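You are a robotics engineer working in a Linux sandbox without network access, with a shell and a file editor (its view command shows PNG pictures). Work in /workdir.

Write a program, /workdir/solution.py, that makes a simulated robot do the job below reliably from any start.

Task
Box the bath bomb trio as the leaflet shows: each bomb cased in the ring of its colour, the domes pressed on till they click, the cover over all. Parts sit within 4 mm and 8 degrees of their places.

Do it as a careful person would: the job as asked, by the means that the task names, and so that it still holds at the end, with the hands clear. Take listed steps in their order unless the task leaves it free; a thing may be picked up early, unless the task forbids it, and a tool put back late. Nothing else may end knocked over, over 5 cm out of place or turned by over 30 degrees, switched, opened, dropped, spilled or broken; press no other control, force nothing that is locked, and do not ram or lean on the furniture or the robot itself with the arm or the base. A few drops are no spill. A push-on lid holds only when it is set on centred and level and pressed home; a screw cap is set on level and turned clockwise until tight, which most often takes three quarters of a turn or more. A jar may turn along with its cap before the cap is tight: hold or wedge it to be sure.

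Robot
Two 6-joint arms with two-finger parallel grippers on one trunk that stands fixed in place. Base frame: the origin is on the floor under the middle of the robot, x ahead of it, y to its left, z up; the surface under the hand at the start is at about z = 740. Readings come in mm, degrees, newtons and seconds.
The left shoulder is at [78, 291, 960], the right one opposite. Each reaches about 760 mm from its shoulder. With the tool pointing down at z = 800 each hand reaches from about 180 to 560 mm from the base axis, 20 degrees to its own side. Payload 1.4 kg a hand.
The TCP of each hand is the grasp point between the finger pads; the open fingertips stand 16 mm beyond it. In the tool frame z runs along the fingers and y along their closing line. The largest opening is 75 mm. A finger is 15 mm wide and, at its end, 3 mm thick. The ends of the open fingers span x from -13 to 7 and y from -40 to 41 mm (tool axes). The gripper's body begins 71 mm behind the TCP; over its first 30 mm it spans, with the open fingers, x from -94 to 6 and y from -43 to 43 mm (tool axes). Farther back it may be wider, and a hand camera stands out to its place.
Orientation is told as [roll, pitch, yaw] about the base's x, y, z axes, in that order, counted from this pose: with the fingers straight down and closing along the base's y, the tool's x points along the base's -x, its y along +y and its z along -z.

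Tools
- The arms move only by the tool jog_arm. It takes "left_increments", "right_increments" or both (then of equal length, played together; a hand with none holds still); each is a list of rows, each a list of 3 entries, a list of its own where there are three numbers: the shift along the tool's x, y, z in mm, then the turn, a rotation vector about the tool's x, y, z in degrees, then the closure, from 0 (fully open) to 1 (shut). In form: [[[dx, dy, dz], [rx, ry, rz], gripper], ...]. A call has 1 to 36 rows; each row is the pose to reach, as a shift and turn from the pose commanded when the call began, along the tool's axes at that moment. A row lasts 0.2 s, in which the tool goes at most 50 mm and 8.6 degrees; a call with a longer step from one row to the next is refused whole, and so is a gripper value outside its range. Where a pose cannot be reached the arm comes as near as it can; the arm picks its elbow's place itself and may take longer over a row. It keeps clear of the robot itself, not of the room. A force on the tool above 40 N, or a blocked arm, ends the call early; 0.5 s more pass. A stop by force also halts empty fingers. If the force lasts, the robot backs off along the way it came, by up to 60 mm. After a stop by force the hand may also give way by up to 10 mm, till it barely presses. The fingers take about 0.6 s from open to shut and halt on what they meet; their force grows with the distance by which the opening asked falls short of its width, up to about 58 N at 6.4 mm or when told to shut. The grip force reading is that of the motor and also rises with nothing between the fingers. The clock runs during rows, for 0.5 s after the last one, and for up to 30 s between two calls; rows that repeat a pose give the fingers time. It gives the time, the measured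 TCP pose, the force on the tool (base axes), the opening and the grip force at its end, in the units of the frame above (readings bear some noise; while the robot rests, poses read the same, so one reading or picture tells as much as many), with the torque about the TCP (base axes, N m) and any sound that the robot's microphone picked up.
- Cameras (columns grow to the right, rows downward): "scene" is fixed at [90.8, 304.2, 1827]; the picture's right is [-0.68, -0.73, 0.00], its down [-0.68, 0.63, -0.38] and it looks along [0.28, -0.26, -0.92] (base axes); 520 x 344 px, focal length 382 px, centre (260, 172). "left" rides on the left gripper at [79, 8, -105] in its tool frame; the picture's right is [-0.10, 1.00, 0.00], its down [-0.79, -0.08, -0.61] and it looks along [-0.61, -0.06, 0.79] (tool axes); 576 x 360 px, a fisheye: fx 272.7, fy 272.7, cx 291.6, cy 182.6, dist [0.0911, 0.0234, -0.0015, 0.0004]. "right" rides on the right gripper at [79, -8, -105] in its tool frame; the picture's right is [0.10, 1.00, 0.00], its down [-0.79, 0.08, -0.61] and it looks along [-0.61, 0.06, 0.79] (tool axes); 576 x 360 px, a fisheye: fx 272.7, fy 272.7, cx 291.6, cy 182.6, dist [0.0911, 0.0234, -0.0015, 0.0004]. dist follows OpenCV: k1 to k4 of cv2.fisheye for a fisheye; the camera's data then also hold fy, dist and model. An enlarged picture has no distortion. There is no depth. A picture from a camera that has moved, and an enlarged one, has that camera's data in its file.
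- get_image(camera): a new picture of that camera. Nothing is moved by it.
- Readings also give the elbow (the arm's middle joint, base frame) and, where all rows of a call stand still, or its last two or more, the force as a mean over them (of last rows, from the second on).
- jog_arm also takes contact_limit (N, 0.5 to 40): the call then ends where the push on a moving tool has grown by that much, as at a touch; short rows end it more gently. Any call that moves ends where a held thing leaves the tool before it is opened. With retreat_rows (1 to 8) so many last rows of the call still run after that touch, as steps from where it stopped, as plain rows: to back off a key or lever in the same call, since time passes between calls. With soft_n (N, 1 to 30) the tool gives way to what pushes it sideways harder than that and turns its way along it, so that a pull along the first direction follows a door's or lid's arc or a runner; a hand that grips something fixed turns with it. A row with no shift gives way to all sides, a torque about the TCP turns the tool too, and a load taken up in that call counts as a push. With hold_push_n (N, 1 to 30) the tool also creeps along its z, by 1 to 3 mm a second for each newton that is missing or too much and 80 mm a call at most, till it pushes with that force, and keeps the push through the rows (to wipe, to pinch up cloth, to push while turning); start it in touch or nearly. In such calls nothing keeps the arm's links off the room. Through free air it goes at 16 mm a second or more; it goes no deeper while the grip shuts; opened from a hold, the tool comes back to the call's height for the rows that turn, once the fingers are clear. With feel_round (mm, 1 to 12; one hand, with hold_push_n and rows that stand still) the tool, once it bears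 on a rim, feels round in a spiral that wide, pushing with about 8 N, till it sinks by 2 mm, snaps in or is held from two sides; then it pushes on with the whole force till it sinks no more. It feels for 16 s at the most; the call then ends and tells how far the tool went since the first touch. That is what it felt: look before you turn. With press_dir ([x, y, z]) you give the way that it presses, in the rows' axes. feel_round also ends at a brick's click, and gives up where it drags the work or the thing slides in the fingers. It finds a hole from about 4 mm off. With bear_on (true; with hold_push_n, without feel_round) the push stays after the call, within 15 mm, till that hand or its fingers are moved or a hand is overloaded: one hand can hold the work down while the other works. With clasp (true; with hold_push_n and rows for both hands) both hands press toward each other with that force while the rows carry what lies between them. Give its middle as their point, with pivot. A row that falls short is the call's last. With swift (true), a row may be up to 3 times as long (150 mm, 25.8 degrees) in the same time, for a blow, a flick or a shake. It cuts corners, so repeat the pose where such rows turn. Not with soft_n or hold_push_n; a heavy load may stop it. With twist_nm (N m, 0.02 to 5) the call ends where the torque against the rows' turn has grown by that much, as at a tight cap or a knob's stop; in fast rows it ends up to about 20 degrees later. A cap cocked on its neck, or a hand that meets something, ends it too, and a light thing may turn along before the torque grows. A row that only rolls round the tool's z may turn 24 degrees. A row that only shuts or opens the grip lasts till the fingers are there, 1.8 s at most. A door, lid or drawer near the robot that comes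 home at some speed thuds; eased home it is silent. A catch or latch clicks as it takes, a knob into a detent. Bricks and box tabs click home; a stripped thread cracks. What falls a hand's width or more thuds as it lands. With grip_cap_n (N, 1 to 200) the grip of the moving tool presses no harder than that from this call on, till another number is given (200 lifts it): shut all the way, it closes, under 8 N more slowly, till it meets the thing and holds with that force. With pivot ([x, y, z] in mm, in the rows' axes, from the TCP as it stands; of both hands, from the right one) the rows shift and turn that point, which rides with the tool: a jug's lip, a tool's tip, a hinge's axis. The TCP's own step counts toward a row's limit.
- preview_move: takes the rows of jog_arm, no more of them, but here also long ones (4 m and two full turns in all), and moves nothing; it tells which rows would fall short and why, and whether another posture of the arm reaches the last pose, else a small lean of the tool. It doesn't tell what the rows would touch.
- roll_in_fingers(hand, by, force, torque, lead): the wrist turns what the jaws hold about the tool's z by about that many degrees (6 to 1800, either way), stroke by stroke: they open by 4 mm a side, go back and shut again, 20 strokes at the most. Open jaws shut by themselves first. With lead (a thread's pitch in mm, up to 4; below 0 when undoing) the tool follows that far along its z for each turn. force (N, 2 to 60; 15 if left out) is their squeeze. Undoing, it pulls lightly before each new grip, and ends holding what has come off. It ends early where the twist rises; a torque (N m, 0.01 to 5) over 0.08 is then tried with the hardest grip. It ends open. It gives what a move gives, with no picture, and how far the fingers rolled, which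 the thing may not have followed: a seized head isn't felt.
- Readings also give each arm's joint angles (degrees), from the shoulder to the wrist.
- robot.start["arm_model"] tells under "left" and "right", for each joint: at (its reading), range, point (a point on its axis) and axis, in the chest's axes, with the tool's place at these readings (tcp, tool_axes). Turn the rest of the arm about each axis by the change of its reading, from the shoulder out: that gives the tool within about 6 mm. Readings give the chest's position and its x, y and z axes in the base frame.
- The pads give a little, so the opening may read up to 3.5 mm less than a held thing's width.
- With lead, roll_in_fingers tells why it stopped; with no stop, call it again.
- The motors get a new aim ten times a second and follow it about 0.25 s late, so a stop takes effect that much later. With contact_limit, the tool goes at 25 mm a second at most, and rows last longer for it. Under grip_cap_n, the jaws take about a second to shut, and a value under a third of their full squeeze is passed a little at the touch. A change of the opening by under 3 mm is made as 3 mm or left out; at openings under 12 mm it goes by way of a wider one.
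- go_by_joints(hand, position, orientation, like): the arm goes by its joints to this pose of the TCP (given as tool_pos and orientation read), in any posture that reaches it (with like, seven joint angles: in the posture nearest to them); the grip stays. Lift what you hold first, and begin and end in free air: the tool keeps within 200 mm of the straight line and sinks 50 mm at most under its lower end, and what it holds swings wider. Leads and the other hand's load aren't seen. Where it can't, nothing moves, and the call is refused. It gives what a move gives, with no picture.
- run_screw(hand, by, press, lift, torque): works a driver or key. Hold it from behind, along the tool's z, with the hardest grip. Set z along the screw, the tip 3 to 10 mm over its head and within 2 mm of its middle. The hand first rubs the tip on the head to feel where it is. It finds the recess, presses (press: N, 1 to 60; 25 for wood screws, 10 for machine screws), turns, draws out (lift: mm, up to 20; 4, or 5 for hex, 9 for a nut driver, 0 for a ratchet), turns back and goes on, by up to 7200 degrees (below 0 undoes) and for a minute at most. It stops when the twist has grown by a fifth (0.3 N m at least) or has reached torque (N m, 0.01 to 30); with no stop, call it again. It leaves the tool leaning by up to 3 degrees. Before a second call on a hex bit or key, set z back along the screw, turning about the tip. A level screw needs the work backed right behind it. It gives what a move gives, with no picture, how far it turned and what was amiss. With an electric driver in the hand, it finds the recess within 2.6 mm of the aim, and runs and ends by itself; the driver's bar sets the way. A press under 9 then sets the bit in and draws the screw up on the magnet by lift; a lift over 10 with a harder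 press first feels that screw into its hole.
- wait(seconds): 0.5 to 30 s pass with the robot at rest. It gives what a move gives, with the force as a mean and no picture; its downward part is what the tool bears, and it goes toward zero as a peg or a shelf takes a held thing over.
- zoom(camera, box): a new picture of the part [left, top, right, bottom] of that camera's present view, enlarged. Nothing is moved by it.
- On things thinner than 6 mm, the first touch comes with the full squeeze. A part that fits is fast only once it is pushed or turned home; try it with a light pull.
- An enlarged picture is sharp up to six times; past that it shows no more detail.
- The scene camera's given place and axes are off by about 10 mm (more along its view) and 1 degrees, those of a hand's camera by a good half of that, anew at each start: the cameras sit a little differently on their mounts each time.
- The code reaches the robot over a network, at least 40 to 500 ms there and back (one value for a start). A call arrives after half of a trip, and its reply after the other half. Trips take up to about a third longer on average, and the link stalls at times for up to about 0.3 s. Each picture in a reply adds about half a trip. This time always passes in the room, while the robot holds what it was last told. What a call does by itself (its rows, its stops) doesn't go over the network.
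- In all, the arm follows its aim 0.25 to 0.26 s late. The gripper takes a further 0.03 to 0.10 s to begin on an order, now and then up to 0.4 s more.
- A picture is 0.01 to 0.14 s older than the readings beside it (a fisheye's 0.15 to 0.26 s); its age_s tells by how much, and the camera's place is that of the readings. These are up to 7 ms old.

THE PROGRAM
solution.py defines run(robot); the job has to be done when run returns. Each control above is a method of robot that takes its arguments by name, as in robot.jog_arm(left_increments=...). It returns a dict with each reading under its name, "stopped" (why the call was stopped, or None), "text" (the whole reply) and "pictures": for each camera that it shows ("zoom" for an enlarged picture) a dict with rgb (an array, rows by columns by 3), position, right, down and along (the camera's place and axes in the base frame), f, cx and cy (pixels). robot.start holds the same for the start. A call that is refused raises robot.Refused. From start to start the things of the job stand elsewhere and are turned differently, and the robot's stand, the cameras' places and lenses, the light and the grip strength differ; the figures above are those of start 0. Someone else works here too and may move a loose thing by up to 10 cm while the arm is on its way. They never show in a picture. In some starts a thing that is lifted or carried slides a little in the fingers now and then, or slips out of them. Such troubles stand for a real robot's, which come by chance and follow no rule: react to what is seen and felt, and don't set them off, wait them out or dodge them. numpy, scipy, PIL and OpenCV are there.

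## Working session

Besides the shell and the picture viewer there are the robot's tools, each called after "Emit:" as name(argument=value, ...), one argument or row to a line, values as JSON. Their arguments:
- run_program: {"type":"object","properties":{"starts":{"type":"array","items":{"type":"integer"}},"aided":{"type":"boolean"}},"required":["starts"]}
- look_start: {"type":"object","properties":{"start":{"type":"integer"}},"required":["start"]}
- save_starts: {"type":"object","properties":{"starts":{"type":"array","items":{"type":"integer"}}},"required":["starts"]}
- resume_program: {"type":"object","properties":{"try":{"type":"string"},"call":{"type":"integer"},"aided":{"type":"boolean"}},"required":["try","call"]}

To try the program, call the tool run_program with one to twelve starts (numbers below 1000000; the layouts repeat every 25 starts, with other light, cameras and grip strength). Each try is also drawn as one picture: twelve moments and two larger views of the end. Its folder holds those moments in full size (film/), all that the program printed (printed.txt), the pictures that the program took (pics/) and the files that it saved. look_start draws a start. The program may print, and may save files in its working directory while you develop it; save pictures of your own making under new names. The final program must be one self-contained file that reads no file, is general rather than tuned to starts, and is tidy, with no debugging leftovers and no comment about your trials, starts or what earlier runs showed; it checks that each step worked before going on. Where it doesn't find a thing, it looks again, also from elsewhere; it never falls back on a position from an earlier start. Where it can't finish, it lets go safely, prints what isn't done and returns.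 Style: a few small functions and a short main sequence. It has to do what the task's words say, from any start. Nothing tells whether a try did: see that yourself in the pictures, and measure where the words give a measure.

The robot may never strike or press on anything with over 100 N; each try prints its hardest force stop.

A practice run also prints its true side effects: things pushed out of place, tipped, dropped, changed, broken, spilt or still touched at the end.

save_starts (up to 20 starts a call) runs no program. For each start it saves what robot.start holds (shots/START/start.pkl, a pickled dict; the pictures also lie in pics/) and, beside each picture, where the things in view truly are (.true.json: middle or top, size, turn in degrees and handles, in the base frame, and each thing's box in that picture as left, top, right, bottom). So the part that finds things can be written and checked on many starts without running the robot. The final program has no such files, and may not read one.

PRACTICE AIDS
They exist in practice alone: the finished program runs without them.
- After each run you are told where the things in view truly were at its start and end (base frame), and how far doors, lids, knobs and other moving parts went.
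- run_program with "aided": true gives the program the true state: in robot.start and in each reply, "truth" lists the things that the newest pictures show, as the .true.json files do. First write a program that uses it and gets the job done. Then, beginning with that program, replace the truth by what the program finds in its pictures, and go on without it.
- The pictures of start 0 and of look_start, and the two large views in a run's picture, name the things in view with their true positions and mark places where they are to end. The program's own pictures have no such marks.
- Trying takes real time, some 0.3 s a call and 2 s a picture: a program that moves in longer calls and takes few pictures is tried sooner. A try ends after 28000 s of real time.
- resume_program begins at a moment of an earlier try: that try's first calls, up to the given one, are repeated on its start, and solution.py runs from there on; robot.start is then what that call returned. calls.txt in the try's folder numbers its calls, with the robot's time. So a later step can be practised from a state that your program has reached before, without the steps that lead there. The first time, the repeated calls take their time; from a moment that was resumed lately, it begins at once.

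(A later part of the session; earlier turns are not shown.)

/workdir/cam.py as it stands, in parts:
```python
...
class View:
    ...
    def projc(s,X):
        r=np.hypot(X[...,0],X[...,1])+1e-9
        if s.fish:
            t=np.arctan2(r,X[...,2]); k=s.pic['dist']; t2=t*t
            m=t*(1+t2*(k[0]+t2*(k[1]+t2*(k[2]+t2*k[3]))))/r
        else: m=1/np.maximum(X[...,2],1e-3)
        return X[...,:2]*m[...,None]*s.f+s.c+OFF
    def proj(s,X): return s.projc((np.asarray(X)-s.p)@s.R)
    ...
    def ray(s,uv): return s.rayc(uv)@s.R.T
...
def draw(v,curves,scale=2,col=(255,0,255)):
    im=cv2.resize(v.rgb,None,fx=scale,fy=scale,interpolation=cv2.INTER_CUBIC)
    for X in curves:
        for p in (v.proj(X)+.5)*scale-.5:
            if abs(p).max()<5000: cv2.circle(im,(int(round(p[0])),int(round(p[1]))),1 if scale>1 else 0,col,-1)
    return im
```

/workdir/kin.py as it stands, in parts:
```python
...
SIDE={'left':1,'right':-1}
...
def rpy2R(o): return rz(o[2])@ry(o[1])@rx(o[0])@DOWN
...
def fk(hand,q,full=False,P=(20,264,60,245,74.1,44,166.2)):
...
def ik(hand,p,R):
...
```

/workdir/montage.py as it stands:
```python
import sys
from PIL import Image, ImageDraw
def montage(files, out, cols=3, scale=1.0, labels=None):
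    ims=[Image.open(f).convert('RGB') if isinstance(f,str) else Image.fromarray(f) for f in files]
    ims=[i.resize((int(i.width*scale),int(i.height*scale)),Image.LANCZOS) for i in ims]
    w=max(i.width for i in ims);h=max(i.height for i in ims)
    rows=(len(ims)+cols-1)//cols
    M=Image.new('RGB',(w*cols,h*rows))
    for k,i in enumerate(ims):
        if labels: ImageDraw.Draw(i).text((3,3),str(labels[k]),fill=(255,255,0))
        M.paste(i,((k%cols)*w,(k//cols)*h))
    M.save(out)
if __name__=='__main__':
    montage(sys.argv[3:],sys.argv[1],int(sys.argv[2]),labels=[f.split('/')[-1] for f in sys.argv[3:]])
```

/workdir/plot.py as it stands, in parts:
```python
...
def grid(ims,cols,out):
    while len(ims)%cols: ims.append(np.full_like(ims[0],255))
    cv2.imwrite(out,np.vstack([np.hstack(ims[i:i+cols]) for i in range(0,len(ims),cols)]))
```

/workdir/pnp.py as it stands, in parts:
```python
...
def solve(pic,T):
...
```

```bash
cd /workdir && python3 - <<'E'
import pickle,numpy as np
from montage import montage
T,res=pickle.load(open('runs/010_start0/res.pkl','rb'))
S=[e for e in res if e['tag'].startswith('fing') and e['box'] and e['hand']=='left'][:3]
montage([e['pic']['rgb'] for e in S],'v/a.png',cols=3,scale=.8,labels=[(e['hand'],e['open']) for e in S])
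S=[e for e in res if e['tag'].startswith('hand') and e['box']]
montage([(255*(e['pic']['rgb'][::-1,::-1]/255)**.6).astype(np.uint8) for e in S],'v/b.png',cols=3,scale=.9,labels=[e['tag'] for e in S])
E
```

```text
(no output)
```

View /workdir/v/a.png

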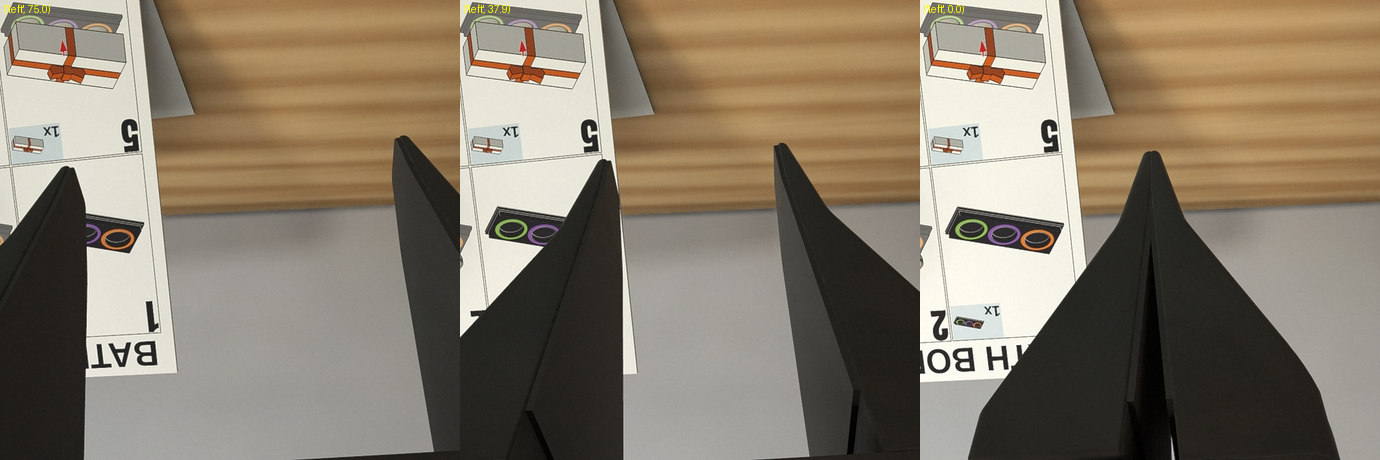

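View /workdir/v/b.png

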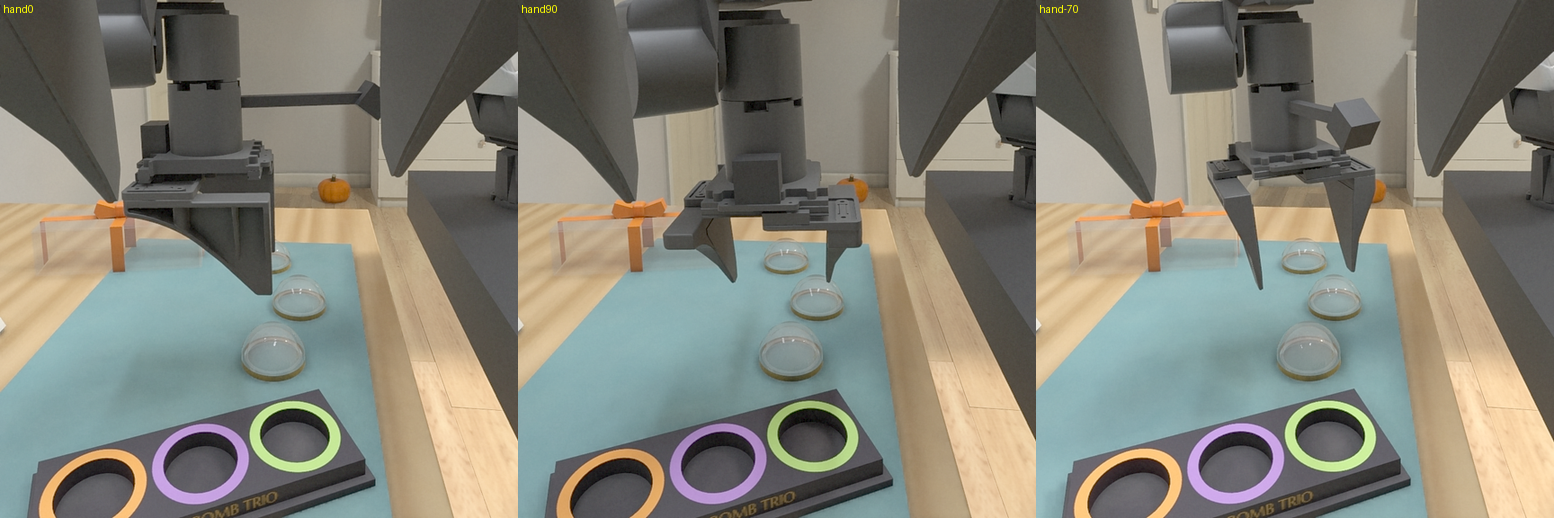

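```bash
cd /workdir && cat > fing.py <<'E'
import pickle,numpy as np,cv2
from cam import *
from scipy.optimize import least_squares
np.set_printoptions(precision=2,suppress=True,linewidth=200)
D=[]
for s in (0,2):
    T,res=pickle.load(open(f'runs/010_start{s}/res.pkl','rb'))
    for e in res:
        if e['tag'].startswith('fing') and e['box']:
            v=View(e['pic']); p,R=fk(e['hand'],e['q'])
            v.p=R.T@(v.p-p); v.R=R.T@v.R
            g=cv2.GaussianBlur(v.rgb.astype(np.float32).max(-1),(0,0),.8)
            D.append(((s,e['hand']),v,v.p.copy(),e['open']/2,g))
keys=sorted({d[0] for d in D})
# vertices (x, y beyond pad, z)
V0=np.array([[7,3,16],[7,8,-4],[7,22,-35],[7,0,16],[-7,0,16],[-40,0,-15.]])
SEG=[(0,1,1),(1,2,1),(3,4,-1),(4,5,-1)]
def pts(V,g,s,a,b):
    t=np.linspace(.15,.85,12)[:,None]; P=V[a]*(1-t)+V[b]*t; P=P+[0,g,0]; P[:,1]*=s; return P
V=V0.copy(); M={k:np.zeros(3) for k in keys}
# initial shift from shut tip
for k in keys:
    d=[d for d in D if d[0]==k and d[3]<1][0]; v=d[1]; dark=d[4]<60
    n,lab=cv2.connectedComponents(dark.astype(np.uint8)); 
    dark=cv2.morphologyEx(dark.astype(np.uint8),cv2.MORPH_OPEN,np.ones((7,7)))
    n,lab=cv2.connectedComponents(dark); l=lab[520,230]; ys,xs=np.nonzero(lab==l); y=ys.min(); x=xs[ys<y+3].mean()
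    X=np.array([7,0,16.]); r=v.ray([x,y]); M[k]=X-r*np.linalg.norm(X-d[2])-d[2]; print(k,d[2],M[k])
for w in (30,20,12,8,5,4,3):
    O=[]
    for k,v,p0,g,G in D:
        v.p=p0+M[k]
        for s in(-1,1):
            for a,b,side in SEG:
                if side<0 and g<25: continue
                uv=v.proj(pts(V,g,s,a,b)); t=uv[-1]-uv[0]; n=np.array([t[1],-t[0]])/np.hypot(*t)
                if n[0]*s*side<0:n=-n
                kk=np.arange(-w-1,w+1.01,.25); P=uv[:,None]+n*kk[:,None]
                pr=np.log(map_coordinates(G,[P[...,1],P[...,0]],order=1,cval=np.nan)+200); gr=np.nan_to_num(pr[:,8:]-pr[:,:-8]); i=gr.argmax(1); ok=gr.max(1)>.08
                O.append((k,v,p0,g,s,a,b,n,uv+n*kk[4:-4][i][:,None],ok))
    def f(x):
        V=V0+x[:18].reshape(6,3); m=dict(zip(keys,x[18:].reshape(-1,3))); r=[]
        for k,v,p0,g,s,a,b,n,uv,ok in O:
            v.p=p0+m[k]; r.append(((v.proj(pts(V,g,s,a,b))-uv)@n)[ok])
        W=np.array([[30,.3,30],[30,.1,.3],[30,.1,30],[30,30,30],[.3,30,30],[30,30,.1]])
        return np.r_[np.concatenate(r),(x[:18]*W.ravel())*.3,x[18:]/10]
    r=least_squares(f,np.r_[(V-V0).ravel(),np.array([M[k] for k in keys]).ravel()],loss='soft_l1',f_scale=.7)
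    V=V0+r.x[:18].reshape(6,3); M=dict(zip(keys,r.x[18:].reshape(-1,3)))
    print(w,np.median(abs(r.fun)).round(2),V.ravel())
print(M)
from montage import montage
ims=[]
for k,v,p0,g,G in D[:3]:
    v.p=p0+M[k]; ims.append(draw(v,[pts(V,g,s,a,b) for s in(-1,1) for a,b,_ in SEG],2)[300:900])
montage(ims,'v/a.png',cols=1,scale=.7)
E
python3 fing.py
```

```text
(0, 'left') [  78.43    8.15 -104.56] [-2.46 -0.94 -1.49]
(0, 'right') [  79.66   -8.11 -105.64] [ 0.42 -0.7   0.3 ]
(2, 'left') [  78.59    8.19 -104.94] [-1.25  4.81 -0.31]
(2, 'right') [  79.52   -7.93 -105.6 ] [-33.94   5.07 -14.83]
30 0.82 [  6.9    1.66  16.     6.99   7.08 -11.65   8.09  15.89 -35.     7.    -1.2   16.03  -5.64  -1.09  15.97 -40.    -0.12 -22.48]
20 0.8 [  6.54   1.93  16.     7.     6.03  -9.7    8.29  15.73 -35.     7.    -1.19  16.01  -6.04  -1.17  15.98 -40.     0.   -25.25]
12 0.81 [  6.44   1.94  16.     7.     6.19 -10.33   8.31  15.73 -35.     7.    -1.18  16.02  -6.08  -1.12  15.97 -40.     0.03 -25.2 ]
8 0.76 [  6.56   1.9   16.     7.     6.25 -10.32   8.44  15.7  -35.     7.    -1.18  16.02  -5.98  -1.13  15.98 -40.     0.04 -25.29]
5 0.75 [  6.58   1.89  16.     7.     6.27 -10.36   8.48  15.68 -35.     7.    -1.18  16.02  -6.02  -1.12  15.97 -40.     0.06 -25.28]
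4 0.75 [  6.56   1.9   16.     7.     6.25 -10.32   8.46  15.68 -35.     7.    -1.17  16.02  -6.04  -1.12  15.98 -40.     0.06 -25.25]
3 0.76 [  6.55   1.9   16.     7.     6.26 -10.33   8.47  15.69 -35.     7.    -1.19  16.02  -6.01  -1.13  15.98 -40.     0.04 -25.26]
{(0, 'left'): array([-6.28, -1.18,  4.81]), (0, 'right'): array([-2.25, -0.76,  3.96]), (2, 'left'): array([-6.59,  3.89,  8.47]), (2, 'right'): array([-32.43,   6.66,  -0.83])}
```

View /workdir/v/a.png

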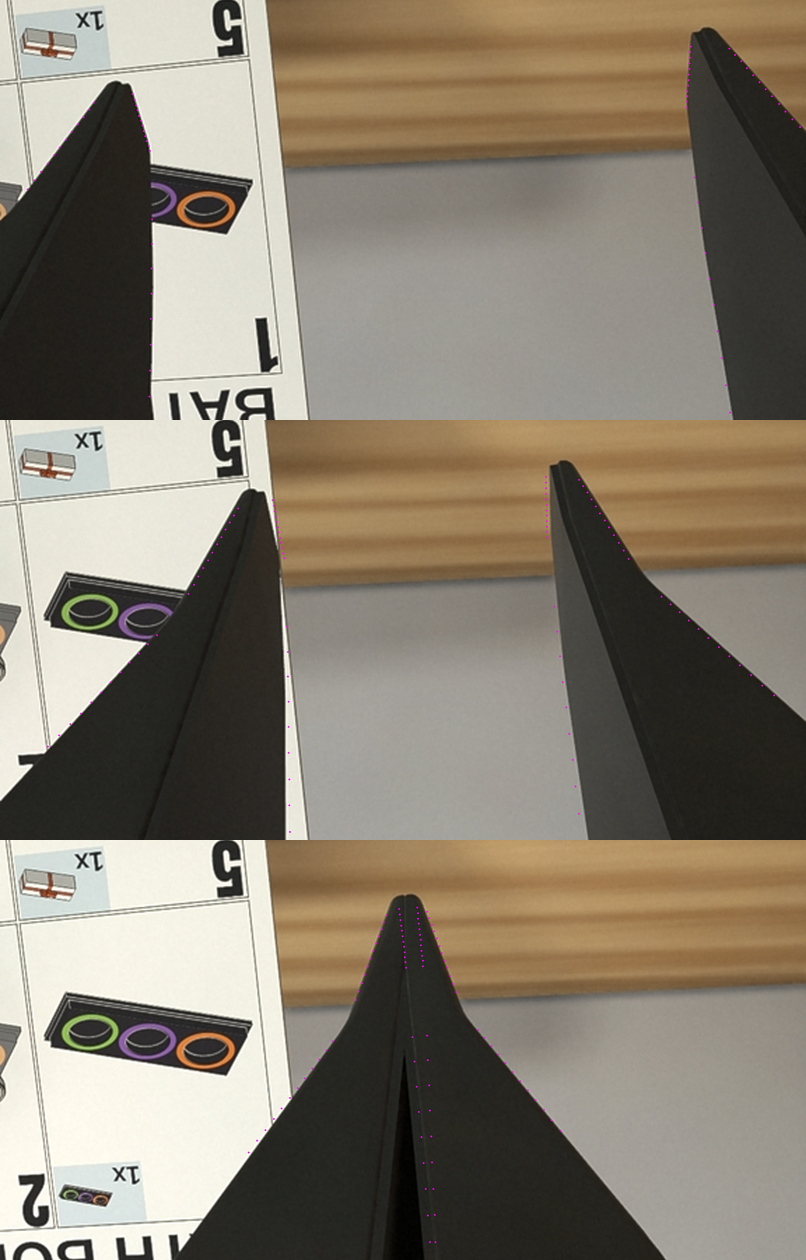

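```bash
cd /workdir && ls runs/00[1-7]*/*.pkl | head -20; cat an1.py | head -30; cat > fing.py <<'E'
import pickle,numpy as np,cv2,glob
from cam import *
from scipy.optimize import least_squares
np.set_printoptions(precision=2,suppress=True,linewidth=200)
def tips(v,G,g):
    out=[]
    for s in((-1,1) if g>1 else (0,)):
        X=np.array([7,s*(g+1.5),16.]); uv=v.proj(X); d=uv-v.proj(X+[0,s*2,-20]); d/=np.hypot(*d); sc=v.f/140
        # patch in mm units along the finger
        a=np.arange(-24,14,.1); b=np.arange(-14,14,.1); n=np.array([-d[1],d[0]])
        P=uv+sc*(a[:,None,None]*d+b[None,:,None]*n)
        I=map_coordinates(G,[P[...,1],P[...,0]],order=1,mode='nearest')
        lo=np.percentile(I[:40],10); hi=np.percentile(I[200:],50)
        m=(I<lo+min(.5*(hi-lo),30)).astype(np.uint8); m=cv2.morphologyEx(m,cv2.MORPH_OPEN,np.ones((15,15)))
        k,lab=cv2.connectedComponents(m); l=np.bincount(lab[:30][m[:30]>0]).argmax(); ys,xs=np.nonzero(lab==l); y=ys.max(); x=xs[(ys>y-20)].mean()
        out.append((X,uv+sc*(a[y]*d+np.interp(x,range(len(b)),b)*n)))
    return out
for s in (0,2):
    T,res=pickle.load(open(f'runs/010_start{s}/res.pkl','rb'))
    for h in SIDE:
      for z in(0,1):
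        O=[]
        for e in res:
          if e['tag'].startswith('fing') and bool(e['box'])==z and e['hand']==h:
            v=View(e['pic']); p,R=fk(e['hand'],e['q']); v.p=R.T@(v.p-p); v.R=R.T@v.R
            O.append((v,tips(v,v.rgb.astype(np.float32).max(-1),e['open']/2)))
        p0=v.p.copy()
        def f(x,O):
            return np.concatenate([(v.projc((X-p0-x)@v.R)-uv)*140/v.f for v,t in O for X,uv in t])
        r=least_squares(f,np.zeros(3),args=(O[:1],)); print(s,h,z,r.x,f(r.x,O))
E
python3 fing.py
```

```text
runs/005_start22/log.pkl
runs/005_start3/log.pkl
runs/007_start22/res.pkl
from dev import *
import glob,sys
for f in sorted(glob.glob(f'runs/{sys.argv[1]}*/res.pkl')):
  R=pickle.load(open(f,'rb'))
  for m in dict.fromkeys(r[0] for r in R):
    for h in SIDE:
        e=np.array([np.r_[r[2],r[3]] for r in R if r[0]==m and r[1]==h])
        print(m.ljust(10),h[0],'mean',e.mean(0),'sd',e.std(0))
0 left 0 [-2.4  -0.72 -0.32] [-0.04 -0.39  0.03  0.38 -0.    0.18 -0.03  0.69  0.12  0.48 -0.   -0.55  0.12  0.36]
0 left 1 [-2.66 -0.97 -0.67] [-0.04 -0.43  0.04  0.41  0.07  0.08  0.14  0.45  0.24  0.31 -0.02 -0.6  -0.01  0.37]
0 right 0 [ 2.24 -0.96 -1.  ] [ 0.   -0.04 -0.    0.04  0.13  0.24 -0.14  0.36 -0.23  0.66  0.03  0.23  0.23  0.15]
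0 right 1 [ 2.35 -1.04 -1.68] [-0.    0.02  0.   -0.03  0.03  0.25 -0.13  0.23 -0.17  0.57  0.06  0.19  0.2   0.1 ]
2 left 0 [-2.87  4.4   3.23] [-0.03 -0.29  0.02  0.28  0.19  0.02  0.27  0.18  0.56  0.57  0.05 -0.09  0.1   0.39]
2 left 1 [-2.91  4.19  3.06] [-0.02 -0.26  0.02  0.26  0.24  0.01  0.4   0.16  0.6   0.4   0.04 -0.28  0.02  0.32]
2 right 0 [-0.44 -0.6  -7.06] [-0.02  0.32  0.03 -0.33  0.06  0.55 -0.2   0.08 -0.28  0.38 -0.2   0.37 -0.19 -0.24]
2 right 1 [-0.26 -1.07 -7.91] [-0.02  0.28  0.02 -0.29  0.06  0.35 -0.37  0.17 -0.2   0.47 -0.18  0.25 -0.16 -0.18]
```

```bash
cd /workdir && python3 - <<'E'
from dev import *
L=pickle.load(open('runs/005_start22/log.pkl','rb'))
print(type(L),len(L)); 
logs=L if isinstance(L,(list,tuple)) else list(L.values())
for h,log in zip(SIDE,logs):
    E=[];Tq=[]
    for tag,qc,r in log:
        p,R=np.array(r[h+'_tool_pos']),rpy2R(r[h+'_orientation']); q=ik(h,p,R)
        if q is None or qc is None: continue
        _,_,P,A=fk(h,q,True); F=np.array(r[h+'_force']);M=np.array(r[h+'_ft_torque'])
        tau=np.array([a@(np.cross((p-o)/1000,F)+M) for o,a in zip(P,A)])
        E.append(qc-q);Tq.append(tau)
    E=np.array(E);Tq=np.array(Tq); print(h,len(E))
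    for j in range(6):
        c=np.polyfit(E[:,j],Tq[:,j],1); print(j,c,np.std(Tq[:,j]-np.polyval(c,E[:,j])).round(3),E[:,j].std().round(2))
E
```

```text
<class 'list'> 2
left 72
0 [-0.55 -0.01] 0.197 0.49
1 [0.48 0.25] 0.267 1.38
2 [-2.26 -0.26] 0.522 1.02
3 [1.2  0.32] 0.86 1.16
4 [0.04 0.  ] 0.109 1.14
5 [-0.13  0.  ] 0.055 0.83
right 72
0 [-0.77 -0.05] 0.344 0.34
1 [0.7  0.51] 0.694 1.58
2 [-2.5  -0.27] 1.199 1.09
3 [1.55 0.41] 1.381 1.2
4 [-0.    0.02] 0.128 1.02
5 [-0.11 -0.01] 0.056 0.79
```

```bash
cd /workdir && python3 - <<'E'
from dev import *
for f in ('runs/005_start22/log.pkl','runs/005_start3/log.pkl'):
  L=pickle.load(open(f,'rb'))
  for h,log in zip(SIDE,L):
    E=[];TF=[];TM=[]
    for tag,qc,r in log:
        p,R=np.array(r[h+'_tool_pos']),rpy2R(r[h+'_orientation']); q=ik(h,p,R)
        if q is None or qc is None: continue
        _,_,P,A=fk(h,q,True); F=np.array(r[h+'_force']);M=np.array(r[h+'_ft_torque'])
        TF.append([a@np.cross((p-o)/1000,F) for o,a in zip(P,A)]);TM.append(A@M)
        E.append(qc-q)
    E=np.array(E);TF=np.array(TF);TM=np.array(TM); print(h,len(E))
    X=np.c_[E,np.ones(len(E))]
    c=np.linalg.lstsq(X,TF+TM,rcond=None)[0]; print(c.T, (TF+TM-X@c).std(0))
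    for tag,qc,r in log[5:9]: print(tag,qc-ik(h,np.array(r[h+'_tool_pos']),rpy2R(r[h+'_orientation'])),r[h+'_force'],r[h+'_ft_torque'])
    break
E
```

```text
left 72
[[-0.65 -0.01  0.08 -0.11  0.21  0.04 -0.03]
 [ 0.19  0.09 -0.25  0.04  0.13  0.07  0.13]
 [ 0.32  0.88 -0.56 -0.14  0.46  0.07  0.14]
 [ 0.15  0.73 -0.35 -0.21  0.36  0.02  0.04]
 [ 0.26 -0.03 -0.03  0.04 -0.08  0.01 -0.  ]
 [-0.12  0.02  0.05 -0.   -0.02 -0.02  0.01]] [0.19 0.2  0.4  0.25 0.08 0.03]
tri [ 0.61  1.38 -1.28  0.2   1.36  0.93] [-6.9, 3.2, -1.0] [-0.11, 0.01, -0.13]
tri [ 0.7   1.39 -1.24  0.45  1.32  1.01] [-7.6, 3.6, -0.8] [-0.11, -0.01, -0.08]
tri [ 0.62  1.51 -1.46  0.74  1.26  0.95] [-7.9, 3.1, -1.3] [-0.11, 0.0, -0.12]
tri [ 0.58  1.28 -1.15  1.05  1.09  0.8 ] [-7.0, 4.3, -0.7] [-0.14, -0.02, -0.1]
left 72
[[-0.7  -0.12 -0.02 -0.09  0.06  0.23  0.  ]
 [-0.2  -0.11 -0.39 -0.1   0.15  0.48  0.09]
 [-0.43  0.61 -0.73 -0.21  0.24  0.91  0.16]
 [-0.24  0.61 -0.38 -0.15  0.13  0.5   0.1 ]
 [ 0.3   0.01 -0.    0.05 -0.07 -0.05 -0.01]
 [-0.06 -0.01  0.05 -0.01  0.01 -0.05  0.  ]] [0.2  0.21 0.42 0.28 0.1  0.04]
tri [ 0.8   1.08 -0.64 -0.23  1.48  0.42] [-2.2, 1.5, 0.7] [-0.1, 0.09, -0.02]
tri [ 0.69  1.05 -0.84 -0.01  1.36  0.61] [-6.2, 2.9, -1.7] [-0.08, 0.01, -0.08]
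tri [ 0.53  1.18 -1.01  0.33  1.17  0.95] [-7.5, 3.8, -1.7] [-0.06, 0.0, -0.11]
tri [ 0.74  1.38 -1.08  0.5   1.47  1.26] [-6.7, 4.0, -1.7] [-0.14, 0.01, -0.1]
```

```bash
cd /workdir && python3 - <<'E'
from dev import *
from scipy.optimize import least_squares
D=[]
for f in ('runs/005_start22/log.pkl','runs/005_start3/log.pkl'):
  L=pickle.load(open(f,'rb'))
  for h,log in zip(SIDE,L):
    for tag,qc,r in log:
        p,R=np.array(r[h+'_tool_pos']),rpy2R(r[h+'_orientation']); q=ik(h,p,R)
        if q is None or qc is None: continue
        _,_,P,A=fk(h,q,True); D.append((np.cross(A,(p-P)/1000),A,np.radians(qc-q),np.array(r[h+'_force']),np.array(r[h+'_ft_torque'])))
for name,fn in dict(full=lambda Jv,A:np.linalg.inv(np.c_[Jv,A])[:3],lin=lambda Jv,A:np.linalg.pinv(Jv),damp=lambda Jv,A:np.linalg.solve(np.c_[Jv,A].T@np.c_[Jv,A]+.01*np.eye(6),np.c_[Jv,A].T)[:3]).items():
    X=np.concatenate([fn(Jv,A)*e for Jv,A,e,F,M in D]); y=np.concatenate([d[3] for d in D])
    c=np.linalg.lstsq(X,y,rcond=None)[0]; print(name,c,(y-X@c).std(),y.std())
for name,fn in dict(full=lambda Jv,A:np.linalg.inv(np.c_[Jv,A])[3:],lin=lambda Jv,A:np.linalg.pinv(A)).items():
    X=np.concatenate([fn(Jv,A)*e for Jv,A,e,F,M in D]); y=np.concatenate([d[4] for d in D])
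    c=np.linalg.lstsq(X,y,rcond=None)[0]; print(name,c,(y-X@c).std(),y.std())
E
```

```text
full [-45.92 -48.03 -24.24  -8.1   -3.63   1.24] 1.3405372478084974 4.988108532428758
lin [ -55.4   -12.2  -209.8    12.25    4.     24.87] 2.0138918927278864 4.988108532428758
damp [-52.47 -64.16 -56.73 -20.79  -2.21   0.99] 1.4929546350177736 4.988108532428758
full [-2.99 -0.84  0.39 -2.57 -2.37 -5.19] 0.03776958971096067 0.09457252273995251
lin [  4.06  -1.75  -0.71 -12.98  -5.28  -8.71] 0.0342289018485724 0.09457252273995251
```

```bash
mkdir -p /workdir/src && cd /workdir && cat > src/a_geom.py <<'E'
"""Box the bath bomb trio: cups into the rings, bombs by colour, domes pressed on, cover over all.

Lengths are in mm and angles in degrees. A pose is a 4 x 4 matrix. The arms' readings are
corrected by sightings of the tray, and every grasp and placement is steered by the hand's camera.
"""
import itertools

import cv2
import numpy as np
from scipy.ndimage import map_coordinates, maximum_filter
from scipy.spatial.transform import Rotation

SIDE = {"left": 1, "right": -1}
UP = np.array([0.0, 0.0, 1.0])
TABLE, MAT, TRAY_TOP = 740.0, 746.0, 764.0
RINGS = {"orange": -66.0, "purple": 0.0, "green": 66.0}


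# ---------------------------------------------------------------- geometry

def pose(place=(0, 0, 0), turn=(0, 0, 0)):
    """The pose with this place and this rotation vector."""
    matrix = np.eye(4)
    matrix[:3, :3] = cv2.Rodrigues(np.radians(np.array(turn, float)))[0]
    matrix[:3, 3] = place
    return matrix


def spin(axis, angle):
    return pose(turn=np.eye(3)["xyz".index(axis)] * angle)


def inverse(matrix):
    return np.linalg.inv(matrix)


def apply(matrix, points):
    return np.asarray(points, float) @ matrix[:3, :3].T + matrix[:3, 3]


def twist(matrix):
    """Place and rotation vector of a pose, as six numbers."""
    return np.r_[matrix[:3, 3], np.degrees(cv2.Rodrigues(matrix[:3, :3].copy())[0].ravel())]


def heading(vector):
    return np.degrees(np.arctan2(vector[1], vector[0]))


def norm(vectors):
    return np.linalg.norm(vectors, axis=-1)


def circle(radius, height=0.0, count=60):
    """Points and tangents of a level circle; a negative radius runs the other way round."""
    angle = np.linspace(0, 2 * np.pi, count, endpoint=False)
    cos, sin = np.cos(angle), np.sin(angle)
    points = np.c_[abs(radius) * cos, abs(radius) * sin, np.full(count, height)]
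    return np.stack([points, points + np.sign(radius) * np.c_[-sin, cos, 0 * cos]], 1)


def segment(start, end, count=12):
    """Points and tangents of a straight edge."""
    step = np.subtract(end, start)
    points = start + step * np.linspace(0, 1, count)[:, None]
    return np.stack([points, points + step / norm(step)], 1)


def slope_of(function, at, step=1e-3):
    base = function(at)
    return np.stack([(function(at + nudge) - base) / step for nudge in step * np.eye(len(at))], -1)


DOWN = spin("y", 180)
JOINT_LOW = np.array([-148, -88, 2, -88, 2, -118.0])
JOINT_HIGH = np.array([173, 118, 175, 88, 178, 118.0])


def forward(side, q):
    """The tool's pose, from the shoulder, at the joint angles q."""
    return (spin("z", -side * q[0]) @ pose((20, 0, 0), (0, q[1], 0)) @ pose((0, 0, 264), (0, q[2], 0))
            @ pose((-60, 0, 245), (0, q[3], 0)) @ pose((0, 0, 74.1), (-side * (q[4] - 90), 0, 0))
            @ spin("z", -side * q[5]) @ pose((44, 0, 166.2)))


def backward(side, tool):
    """The joint angles for a pose from the shoulder, or None beyond the arm's length."""
    wrist = apply(tool, (-44, 0, -166.2))
    swing = heading(wrist)
    local = spin("z", -swing) @ tool
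    pitch = np.arctan2(local[0, 2], local[2, 2]) % (2 * np.pi)
    yaw, roll = -np.arcsin(local[1, 2]), np.arctan2(local[1, 0], local[1, 1])
    out, up = norm(wrist[:2]) - 20 - 74.1 * np.sin(pitch), wrist[2] - 74.1 * np.cos(pitch)
    upper, fore = 264.0, np.hypot(60, 245)
    cosine = (out ** 2 + up ** 2 - upper ** 2 - fore ** 2) / (2 * upper * fore)
    if abs(cosine) > 1:
        return None
    bend = np.arccos(cosine)
    shoulder = np.arctan2(out, up) - np.arctan2(fore * np.sin(bend), upper + fore * cosine)
    elbow = bend + np.arctan2(60, 245)
    angles = np.degrees([shoulder, elbow, pitch - shoulder - elbow, -side * yaw, -side * roll])
    return np.r_[-side * swing, angles + (0, 0, 0, 90, 0)]

E
cat > src/b_view.py <<'E'

# ---------------------------------------------------------------- pictures

def camera_pose(picture):
    left, _, right = np.linalg.svd(np.array([picture["right"], picture["down"], picture["along"]], float).T)
    matrix = pose(picture["position"])
    matrix[:3, :3] = left @ right
    return matrix


class View:
    """A picture with the pose of the camera that took it."""

    def __init__(self, picture, camera):
        self.picture, self.camera, self.eye = picture, camera, camera[:3, 3]
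        self.rgb = cv2.GaussianBlur(picture["rgb"].astype(np.float32), (0, 0), 0.7)

    def project(self, points):
        local = (np.asarray(points, float) - self.eye) @ self.camera[:3, :3]
        lens = self.picture
        if lens.get("model") == "fisheye":
            off_axis = norm(local[..., :2]) + 1e-9
            angle = np.arctan2(off_axis, local[..., 2])
            scale = angle * np.polyval([*lens["dist"][::-1], 1], angle ** 2) / off_axis
        else:
            scale = 1 / np.maximum(local[..., 2], 1e-3)
        return local[..., :2] * scale[..., None] * lens["f"] + (lens["cx"] - 0.5, lens["cy"] - 0.5)

    def pixels_per_mm(self, point):
        return norm(self.project(point + self.camera[:3, 0]) - self.project(point))

    def from_above(self, image, height, grid):
        """The image as it would lie on a level plane; not a number where it isn't seen."""
        pixels = self.project(np.dstack([grid, np.full(grid.shape[:2], height)])).clip(-9, 9999).astype(np.float32)
        return cv2.remap(image, pixels, None, cv2.INTER_LINEAR, borderValue=(np.nan,) * 3)


def sample(image, pixels):
    return map_coordinates(image, [pixels[..., 1], pixels[..., 0]], order=1, cval=np.nan)

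E
cat > build.py <<'E'
import glob
def build():
    s=''.join(open(f).read() for f in sorted(glob.glob('/workdir/src/*.py')))
    open('/workdir/core.py','w').write(s); return s
if __name__=='__main__': build()
E
python3 build.py && python3 - <<'E'
import core as c,kin,numpy as np,pickle,time
rng=np.random.default_rng(0)
for h in kin.SIDE:
  for i in range(3):
    q=np.array([20,30,90,40,80,30.])+rng.normal(0,15,6); p,R=kin.fk(h,q); M=c.forward(kin.SIDE[h],q)
    print(abs(M[:3,3]+[60,300*kin.SIDE[h],960]-p).max().round(6),abs(M[:3,:3]-R).max().round(6),abs(c.backward(kin.SIDE[h],M)-q).max().round(6))
t=time.time()
for i in range(1000): c.backward(1,c.forward(1,q))
print(time.time()-t)
T,res=pickle.load(open('runs/009_start0/res.pkl','rb'))
for e in res[:4]: print({k:v for k,v in e['pic'].items() if k!='rgb'})
E
```

```text
0.0 0.0 0.0
0.0 0.0 0.0
0.0 0.0 0.0
0.0 0.0 0.0
0.0 0.0 0.0
0.0 0.0 0.0
0.16207623481750488
{'position': array([ 214.8,  407.4, 1111. ]), 'right': array([ 0.0956,  0.9954, -0.0026]), 'down': array([ 0.8144, -0.0767,  0.5752]), 'along': array([ 0.5724, -0.0571, -0.8181]), 'f': 272.7, 'cx': 291.6, 'cy': 182.6, 'fy': 272.7, 'dist': array([ 0.0911,  0.0234, -0.0015,  0.0004]), 'model': 'fisheye', 'age_s': 0.174}
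{'position': array([ 214.8,  407.4, 1111. ]), 'right': array([ 0.0956,  0.9954, -0.0026]), 'down': array([ 0.8144, -0.0767,  0.5752]), 'along': array([ 0.5724, -0.0571, -0.818 ]), 'f': 472.9, 'cx': 702.2, 'cy': 504.3, 'age_s': 0.184}
{'position': array([ 214.8,  407.4, 1111. ]), 'right': array([ 0.0956,  0.9954, -0.0026]), 'down': array([ 0.8144, -0.0767,  0.5752]), 'along': array([ 0.5724, -0.0571, -0.818 ]), 'f': 677.8, 'cx': 292.7, 'cy': 528.7, 'age_s': 0.195}
{'position': array([ 214.8,  407.4, 1111. ]), 'right': array([ 0.0956,  0.9954, -0.0026]), 'down': array([ 0.8144, -0.0767,  0.5752]), 'along': array([ 0.5724, -0.057 , -0.818 ]), 'f': 479.5, 'cx': -122.5, 'cy': 505.7, 'age_s': 0.196}
```

```bash
cd /workdir && cat > lab.py <<'E'
import pickle,glob,pnp,numpy as np
out={}
for f in sorted(glob.glob('runs/009_start*/res.pkl')):
    T,res=pickle.load(open(f,'rb')); s=int(f.split('start')[1].split('/')[0])
    for e in res:
        if e['box'] is None and e['k'] in(0,3):
            r=pnp.solve(e['pic'],T)
            if r and r[2]<.35 and r[1]>200:
                M=np.eye(4);M[:3,:3]=r[0].R;M[:3,3]=r[0].p; out[s,e['hand'],e['k']]=M
            else: print('fail',s,e['hand'],e['k'],r and r[1:3])
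pickle.dump(out,open('truecam009.pkl','wb'))
E
python3 lab.py; cat > col.py <<'E'
import pickle,numpy as np,core as c,plot
np.set_printoptions(precision=2,suppress=True,linewidth=200)
TC=pickle.load(open('truecam009.pkl','rb'))
for (s,h,k),M in TC.items():
    if k!=3: continue
    T,res=pickle.load(open(f'runs/009_start{s}/res.pkl','rb'))
    e=[e for e in res if e['hand']==h and e['k']==k and e['box'] is None][0]; v=c.View(e['pic'],M)
    def col(P):
        uv=v.project(P); a=np.stack([c.sample(v.rgb[...,i],uv) for i in range(3)],-1); a=a[np.isfinite(a).all(1)]
        if len(a)<3: return '    -     '
        a=np.median(a,0); return '%3d,%3d,%3d'%tuple(a)
    t=[t for t in T if t['name']=='gift tray'][0]; W=c.pose([*t['centre'][:2],764],(0,0,t['yaw']))
    o=[col(c.apply(W,c.circle(28)[:,0]+[x,0,0])) for x in(-66,0,66)]+[col(c.apply(W,c.circle(34)[:,0]))]
    b=[t for t in T if 'board' in t['name']]
    o.append('mat '+col(np.array([[b[0]['centre'][0]+dx,y,746] for dx in(-120,-60,0) for y in range(-200,200,20)])) if b else '')
    o.append('wood '+col(np.array([[b[0]['centre'][0]+dx,y,740] for dx in(-175,-170,170,180) for y in range(-300,300,20)])) if b else '')
    print(s,h[0],*o,'|',*[col(np.array(t['centre'])+c.circle(8)[:,0]) for t in T if t['name']=='small bath bomb'],sep='  ')
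E
python3 col.py
```

```text
fail 0 left 0 (352, np.float64(0.49807325916526846))
fail 0 right 0 (331, np.float64(0.5170791106732431))
fail 0 left 3 (304, np.float64(0.5003046199833383))
fail 0 right 3 (341, np.float64(0.4920134664218556))
fail 1 left 0 (379, np.float64(0.5046775085967172))
fail 1 right 0 (284, np.float64(0.5116125966641224))
fail 1 left 3 (327, np.float64(0.49364420539573134))
fail 1 right 3 (331, np.float64(0.5076706691277346))
fail 11 left 0 (267, np.float64(0.4936934921955115))
fail 11 right 0 (286, np.float64(0.5249782179742539))
fail 11 left 3 (327, np.float64(0.4839629026939768))
fail 11 right 3 (272, np.float64(0.5423259816583872))
fail 13 left 0 (326, np.float64(0.48042677626451913))
fail 13 right 0 (304, np.float64(0.5445159975460964))
fail 13 left 3 (309, np.float64(0.48744522209977703))
fail 13 right 3 (289, np.float64(0.5131802256991436))
fail 17 left 0 (388, np.float64(0.4954381240867767))
fail 17 right 0 (304, np.float64(0.5701004793287149))
fail 17 left 3 (317, np.float64(0.4783747756628291))
fail 17 right 3 (363, np.float64(0.4856349415772435))
fail 18 right 0 (326, np.float64(0.4953176551203382))
fail 18 left 3 (227, np.float64(0.5009332935229578))
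fail 18 right 3 (309, np.float64(0.43989622202097683))
fail 20 left 0 (296, np.float64(0.4000634681502695))
fail 20 right 0 (310, np.float64(0.5331429015261822))
fail 20 left 3 (327, np.float64(0.47178848164995996))
fail 20 right 3 (363, np.float64(0.4888219064480198))
fail 23 left 0 (312, np.float64(0.42231071134086995))
fail 23 right 0 (305, np.float64(0.5436644374277388))
fail 23 left 3 (358, np.float64(0.5030932087317116))
fail 23 right 3 (273, np.float64(0.49313035568385033))
fail 24 left 0 (289, np.float64(0.38924958858347847))
fail 24 right 0 (313, np.float64(0.5497256304961162))
fail 24 left 3 (258, np.float64(0.451510653749941))
fail 24 right 3 (214, np.float64(0.5133500241748247))
fail 3 left 0 (368, np.float64(0.4864268722730328))
fail 3 right 0 (282, np.float64(0.514735599066672))
fail 3 left 3 (353, np.float64(0.4221880103771066))
fail 3 right 3 (299, np.float64(0.4869625966382851))
fail 5 left 0 (373, np.float64(0.4953908482718782))
fail 5 right 0 (310, np.float64(0.5287207266094389))
fail 5 left 3 (218, np.float64(0.49048789505048396))
fail 5 right 3 (338, np.float64(0.49388019491381097))
fail 7 left 0 (360, np.float64(0.4919852427203656))
fail 7 right 0 (327, np.float64(0.49029605123588704))
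fail 7 left 3 (358, np.float64(0.48344534675136863))
fail 7 right 3 (343, np.float64(0.4916310282209444))
```

```bash
cd /workdir && sed -i 's/r\[2\]<.35/r[2]<.7/' lab.py && python3 lab.py && python3 col.py
```

```text
0  l  237,174,103  190,143,230  196,244,136   74, 66, 84  mat 101,136,137  wood 165,134, 94  |   58, 56, 50  141, 99,175  145,184, 85
0  r  220,153, 82  155,118,191  158,205,112   59, 54, 67  mat  80,112,112  wood 128,106, 76  |  192,117, 47   97, 71,125  125,166, 75
1  l   48, 44, 36  156,110,167  168,207,101   61, 48, 61  mat  89,121,109  wood 127, 98, 62  |  196,111, 39  149, 98,158  131,165, 67
1  r   69, 54, 45  171,116,177  182,215,105   68, 51, 62  mat  94,122,109  wood 133, 98, 65  |  200,109, 40      -       137,167, 68
11  l  245,166, 86  179,133,210  187,230,132   79, 65, 87  mat  95,131,130  wood 178,140, 92  |  232,138, 55   70, 67, 60  175,226,108
11  r  247,161, 81  178,125,193   60, 55, 48   80, 59, 76  mat 101,133,124  wood 187,139, 91  |  221,124, 49  151, 97,166   62, 54, 48
13  l   62, 54, 45  217,154,223  223,246,137   86, 69, 81  mat 126,156,147  wood 224,166,103  |  254,168, 77  162,107,177  203,240,111
13  r  188,147, 92  197,149,230  197,238,135   79, 67, 84  mat 116,153,157  wood 211,169,110  |  254,163, 66  160,113,198  191,245,119
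17  l  248,172, 94  183,138,212  183,219,128   80, 66, 84  mat 108,147,144  wood 178,141,100  |  253,152, 62  162,109,192  160,201, 95
17  r  224,145, 77  169,123,195  176,212,120   72, 58, 74  mat  96,128,124  wood 169,132, 90  |  198,113, 44  124, 83,146  147,185, 85
18  l   76, 57, 37  138, 99,145  161,186, 98   71, 53, 66  mat 100,134,117  wood 180,135, 82  |  182,100, 39   67, 63, 53  166,201, 88
18  r   42, 37, 30  133, 94,147  150,176, 95   56, 45, 56  mat  78,104, 88  wood 146,108, 65  |  136, 72, 25  123, 78,136  146,176, 78
20  l  244,200,129  223,149,216  218,235,122  125, 85,101  mat  87,114,109  wood 215,183,120  |  186, 99, 37  145, 95,160  152,190, 85
20  r  225,163, 93  187,121,173  193,214, 97   66, 49, 53  mat  66, 85, 81  wood 216,159, 89  |  140, 69, 20  111, 68,118  135,162, 68
23  l  187,119, 63  129, 91,157  136,168, 91   54, 44, 64  mat  70, 97,100  wood 139,109, 76  |  212,124, 50  124, 83,153  118,151, 73
23  r   64, 61, 57  160,117,198  167,211,118   67, 54, 80  mat  86,119,125  wood 168,136, 99  |      -       131, 90,168  139,181, 87
24  l  222,155, 86  133,101,145  144,175, 95   85, 67, 81  mat 100,135,130  wood 177,137, 87  |  220,128, 47  152,102,173  167,209, 95
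24  r  249,172, 84   61, 57, 50   59, 55, 47   61, 56, 50  mat 104,140,131  wood 184,141, 88  |  231,130, 50  162,106,179  188,231,104
3  l  218,132, 61  152,105,164  161,188, 99   55, 42, 54  mat  82,108,103  wood 137, 99, 63  |  204,112, 39  121, 77,133  133,159, 68
3  r  168,102, 48  121, 83,131  128,153, 78   45, 34, 45  mat  66, 87, 81  wood  99, 75, 48  |      -           -       111,137, 56
5  l   44, 41, 36  103, 82,106  182,215,129   71, 61, 70  mat  95,128,123  wood 187,145, 92  |  230,135, 56  151,100,172   60, 56, 48
5  r  186,122, 69  136, 99,161  158,187,110   57, 46, 62  mat  79,107,103  wood 158,123, 79  |  206,118, 46  129, 84,146  149,184, 84
7  l   68, 58, 48  158,108,163  182,205,109   82, 59, 74  mat  95,116,105  wood 186,131, 78  |  254,143, 52  155, 94,151  163,187, 79
7  r  126, 85, 55  139, 99,155  167,199,104   57, 45, 56  mat  83,108,100  wood 168,124, 77  |  228,129, 47  127, 80,135  154,189, 83
```

```bash
cd /workdir && cat > truths.py <<'E'
import json,numpy as np
def load(s):
    things={}
    for c in ['scene','left','right']:
        for t in json.load(open(f'/workdir/shots/{s}/pics/000_{c}.true.json'))['things']: things[(t['name'],tuple(t['centre']))]=t
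    return list(things.values())
E
python3 - <<'E'
from truths import *
import core as c
for s in range(25):
    T=load(s); L=[t for t in T if 'leaflet' in t['name']]
    tr=[t for t in T if 'tray' in t['name']]
    if not L: print(s,'no leaflet',len(T)); continue
    L=L[0]; M=c.inverse(c.pose(L['centre'],(0,0,L['yaw']+90))); o=[]
    for t in T:
        if 'leaflet' in t['name'] or 'board' in t['name']: continue
        P=[t['centre']] if 'tray' not in t['name'] else c.apply(c.pose(t['centre'],(0,0,t['yaw'])),[[-66,0,0],[66,0,0]])
        for p in P:
            l=c.apply(M,p); d=np.hypot(max(0,-l[0]-96),max(0,abs(l[1])-210))
            if d<130: o.append('%s %d (x%d y%d)'%(t['name'].split()[-1],d,p[0],p[1]))
    print(s,L['centre'][:2],L['yaw'],o)
E
```

```text
0 [697.0, 21.0] -85.0 ['bomb 105 (x576 y327)']
1 no leaflet 12
2 no leaflet 11
3 no leaflet 12
4 [693.0, 20.0] -82.0 ['cup 62 (x520 y254)']
5 no leaflet 11
6 no leaflet 12
7 no leaflet 12
8 [737.0, 117.0] -88.0 ['cup 94 (x543 y201)', 'dome 114 (x530 y20)']
9 no leaflet 12
10 no leaflet 12
11 no leaflet 12
12 no leaflet 12
13 no leaflet 12
14 no leaflet 12
15 [713.0, 105.0] -98.0 ['cup 79 (x515 y-46)', 'cup 91 (x579 y388)']
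16 no leaflet 12
17 [726.0, 86.0] -84.0 ['cup 97 (x520 y199)', 'cup 95 (x572 y373)']
18 no leaflet 11
19 no leaflet 12
20 [659.0, -130.0] -75.0 ['cup 129 (x475 y172)']
21 no leaflet 12
22 no leaflet 12
23 no leaflet 11
24 no leaflet 11
```

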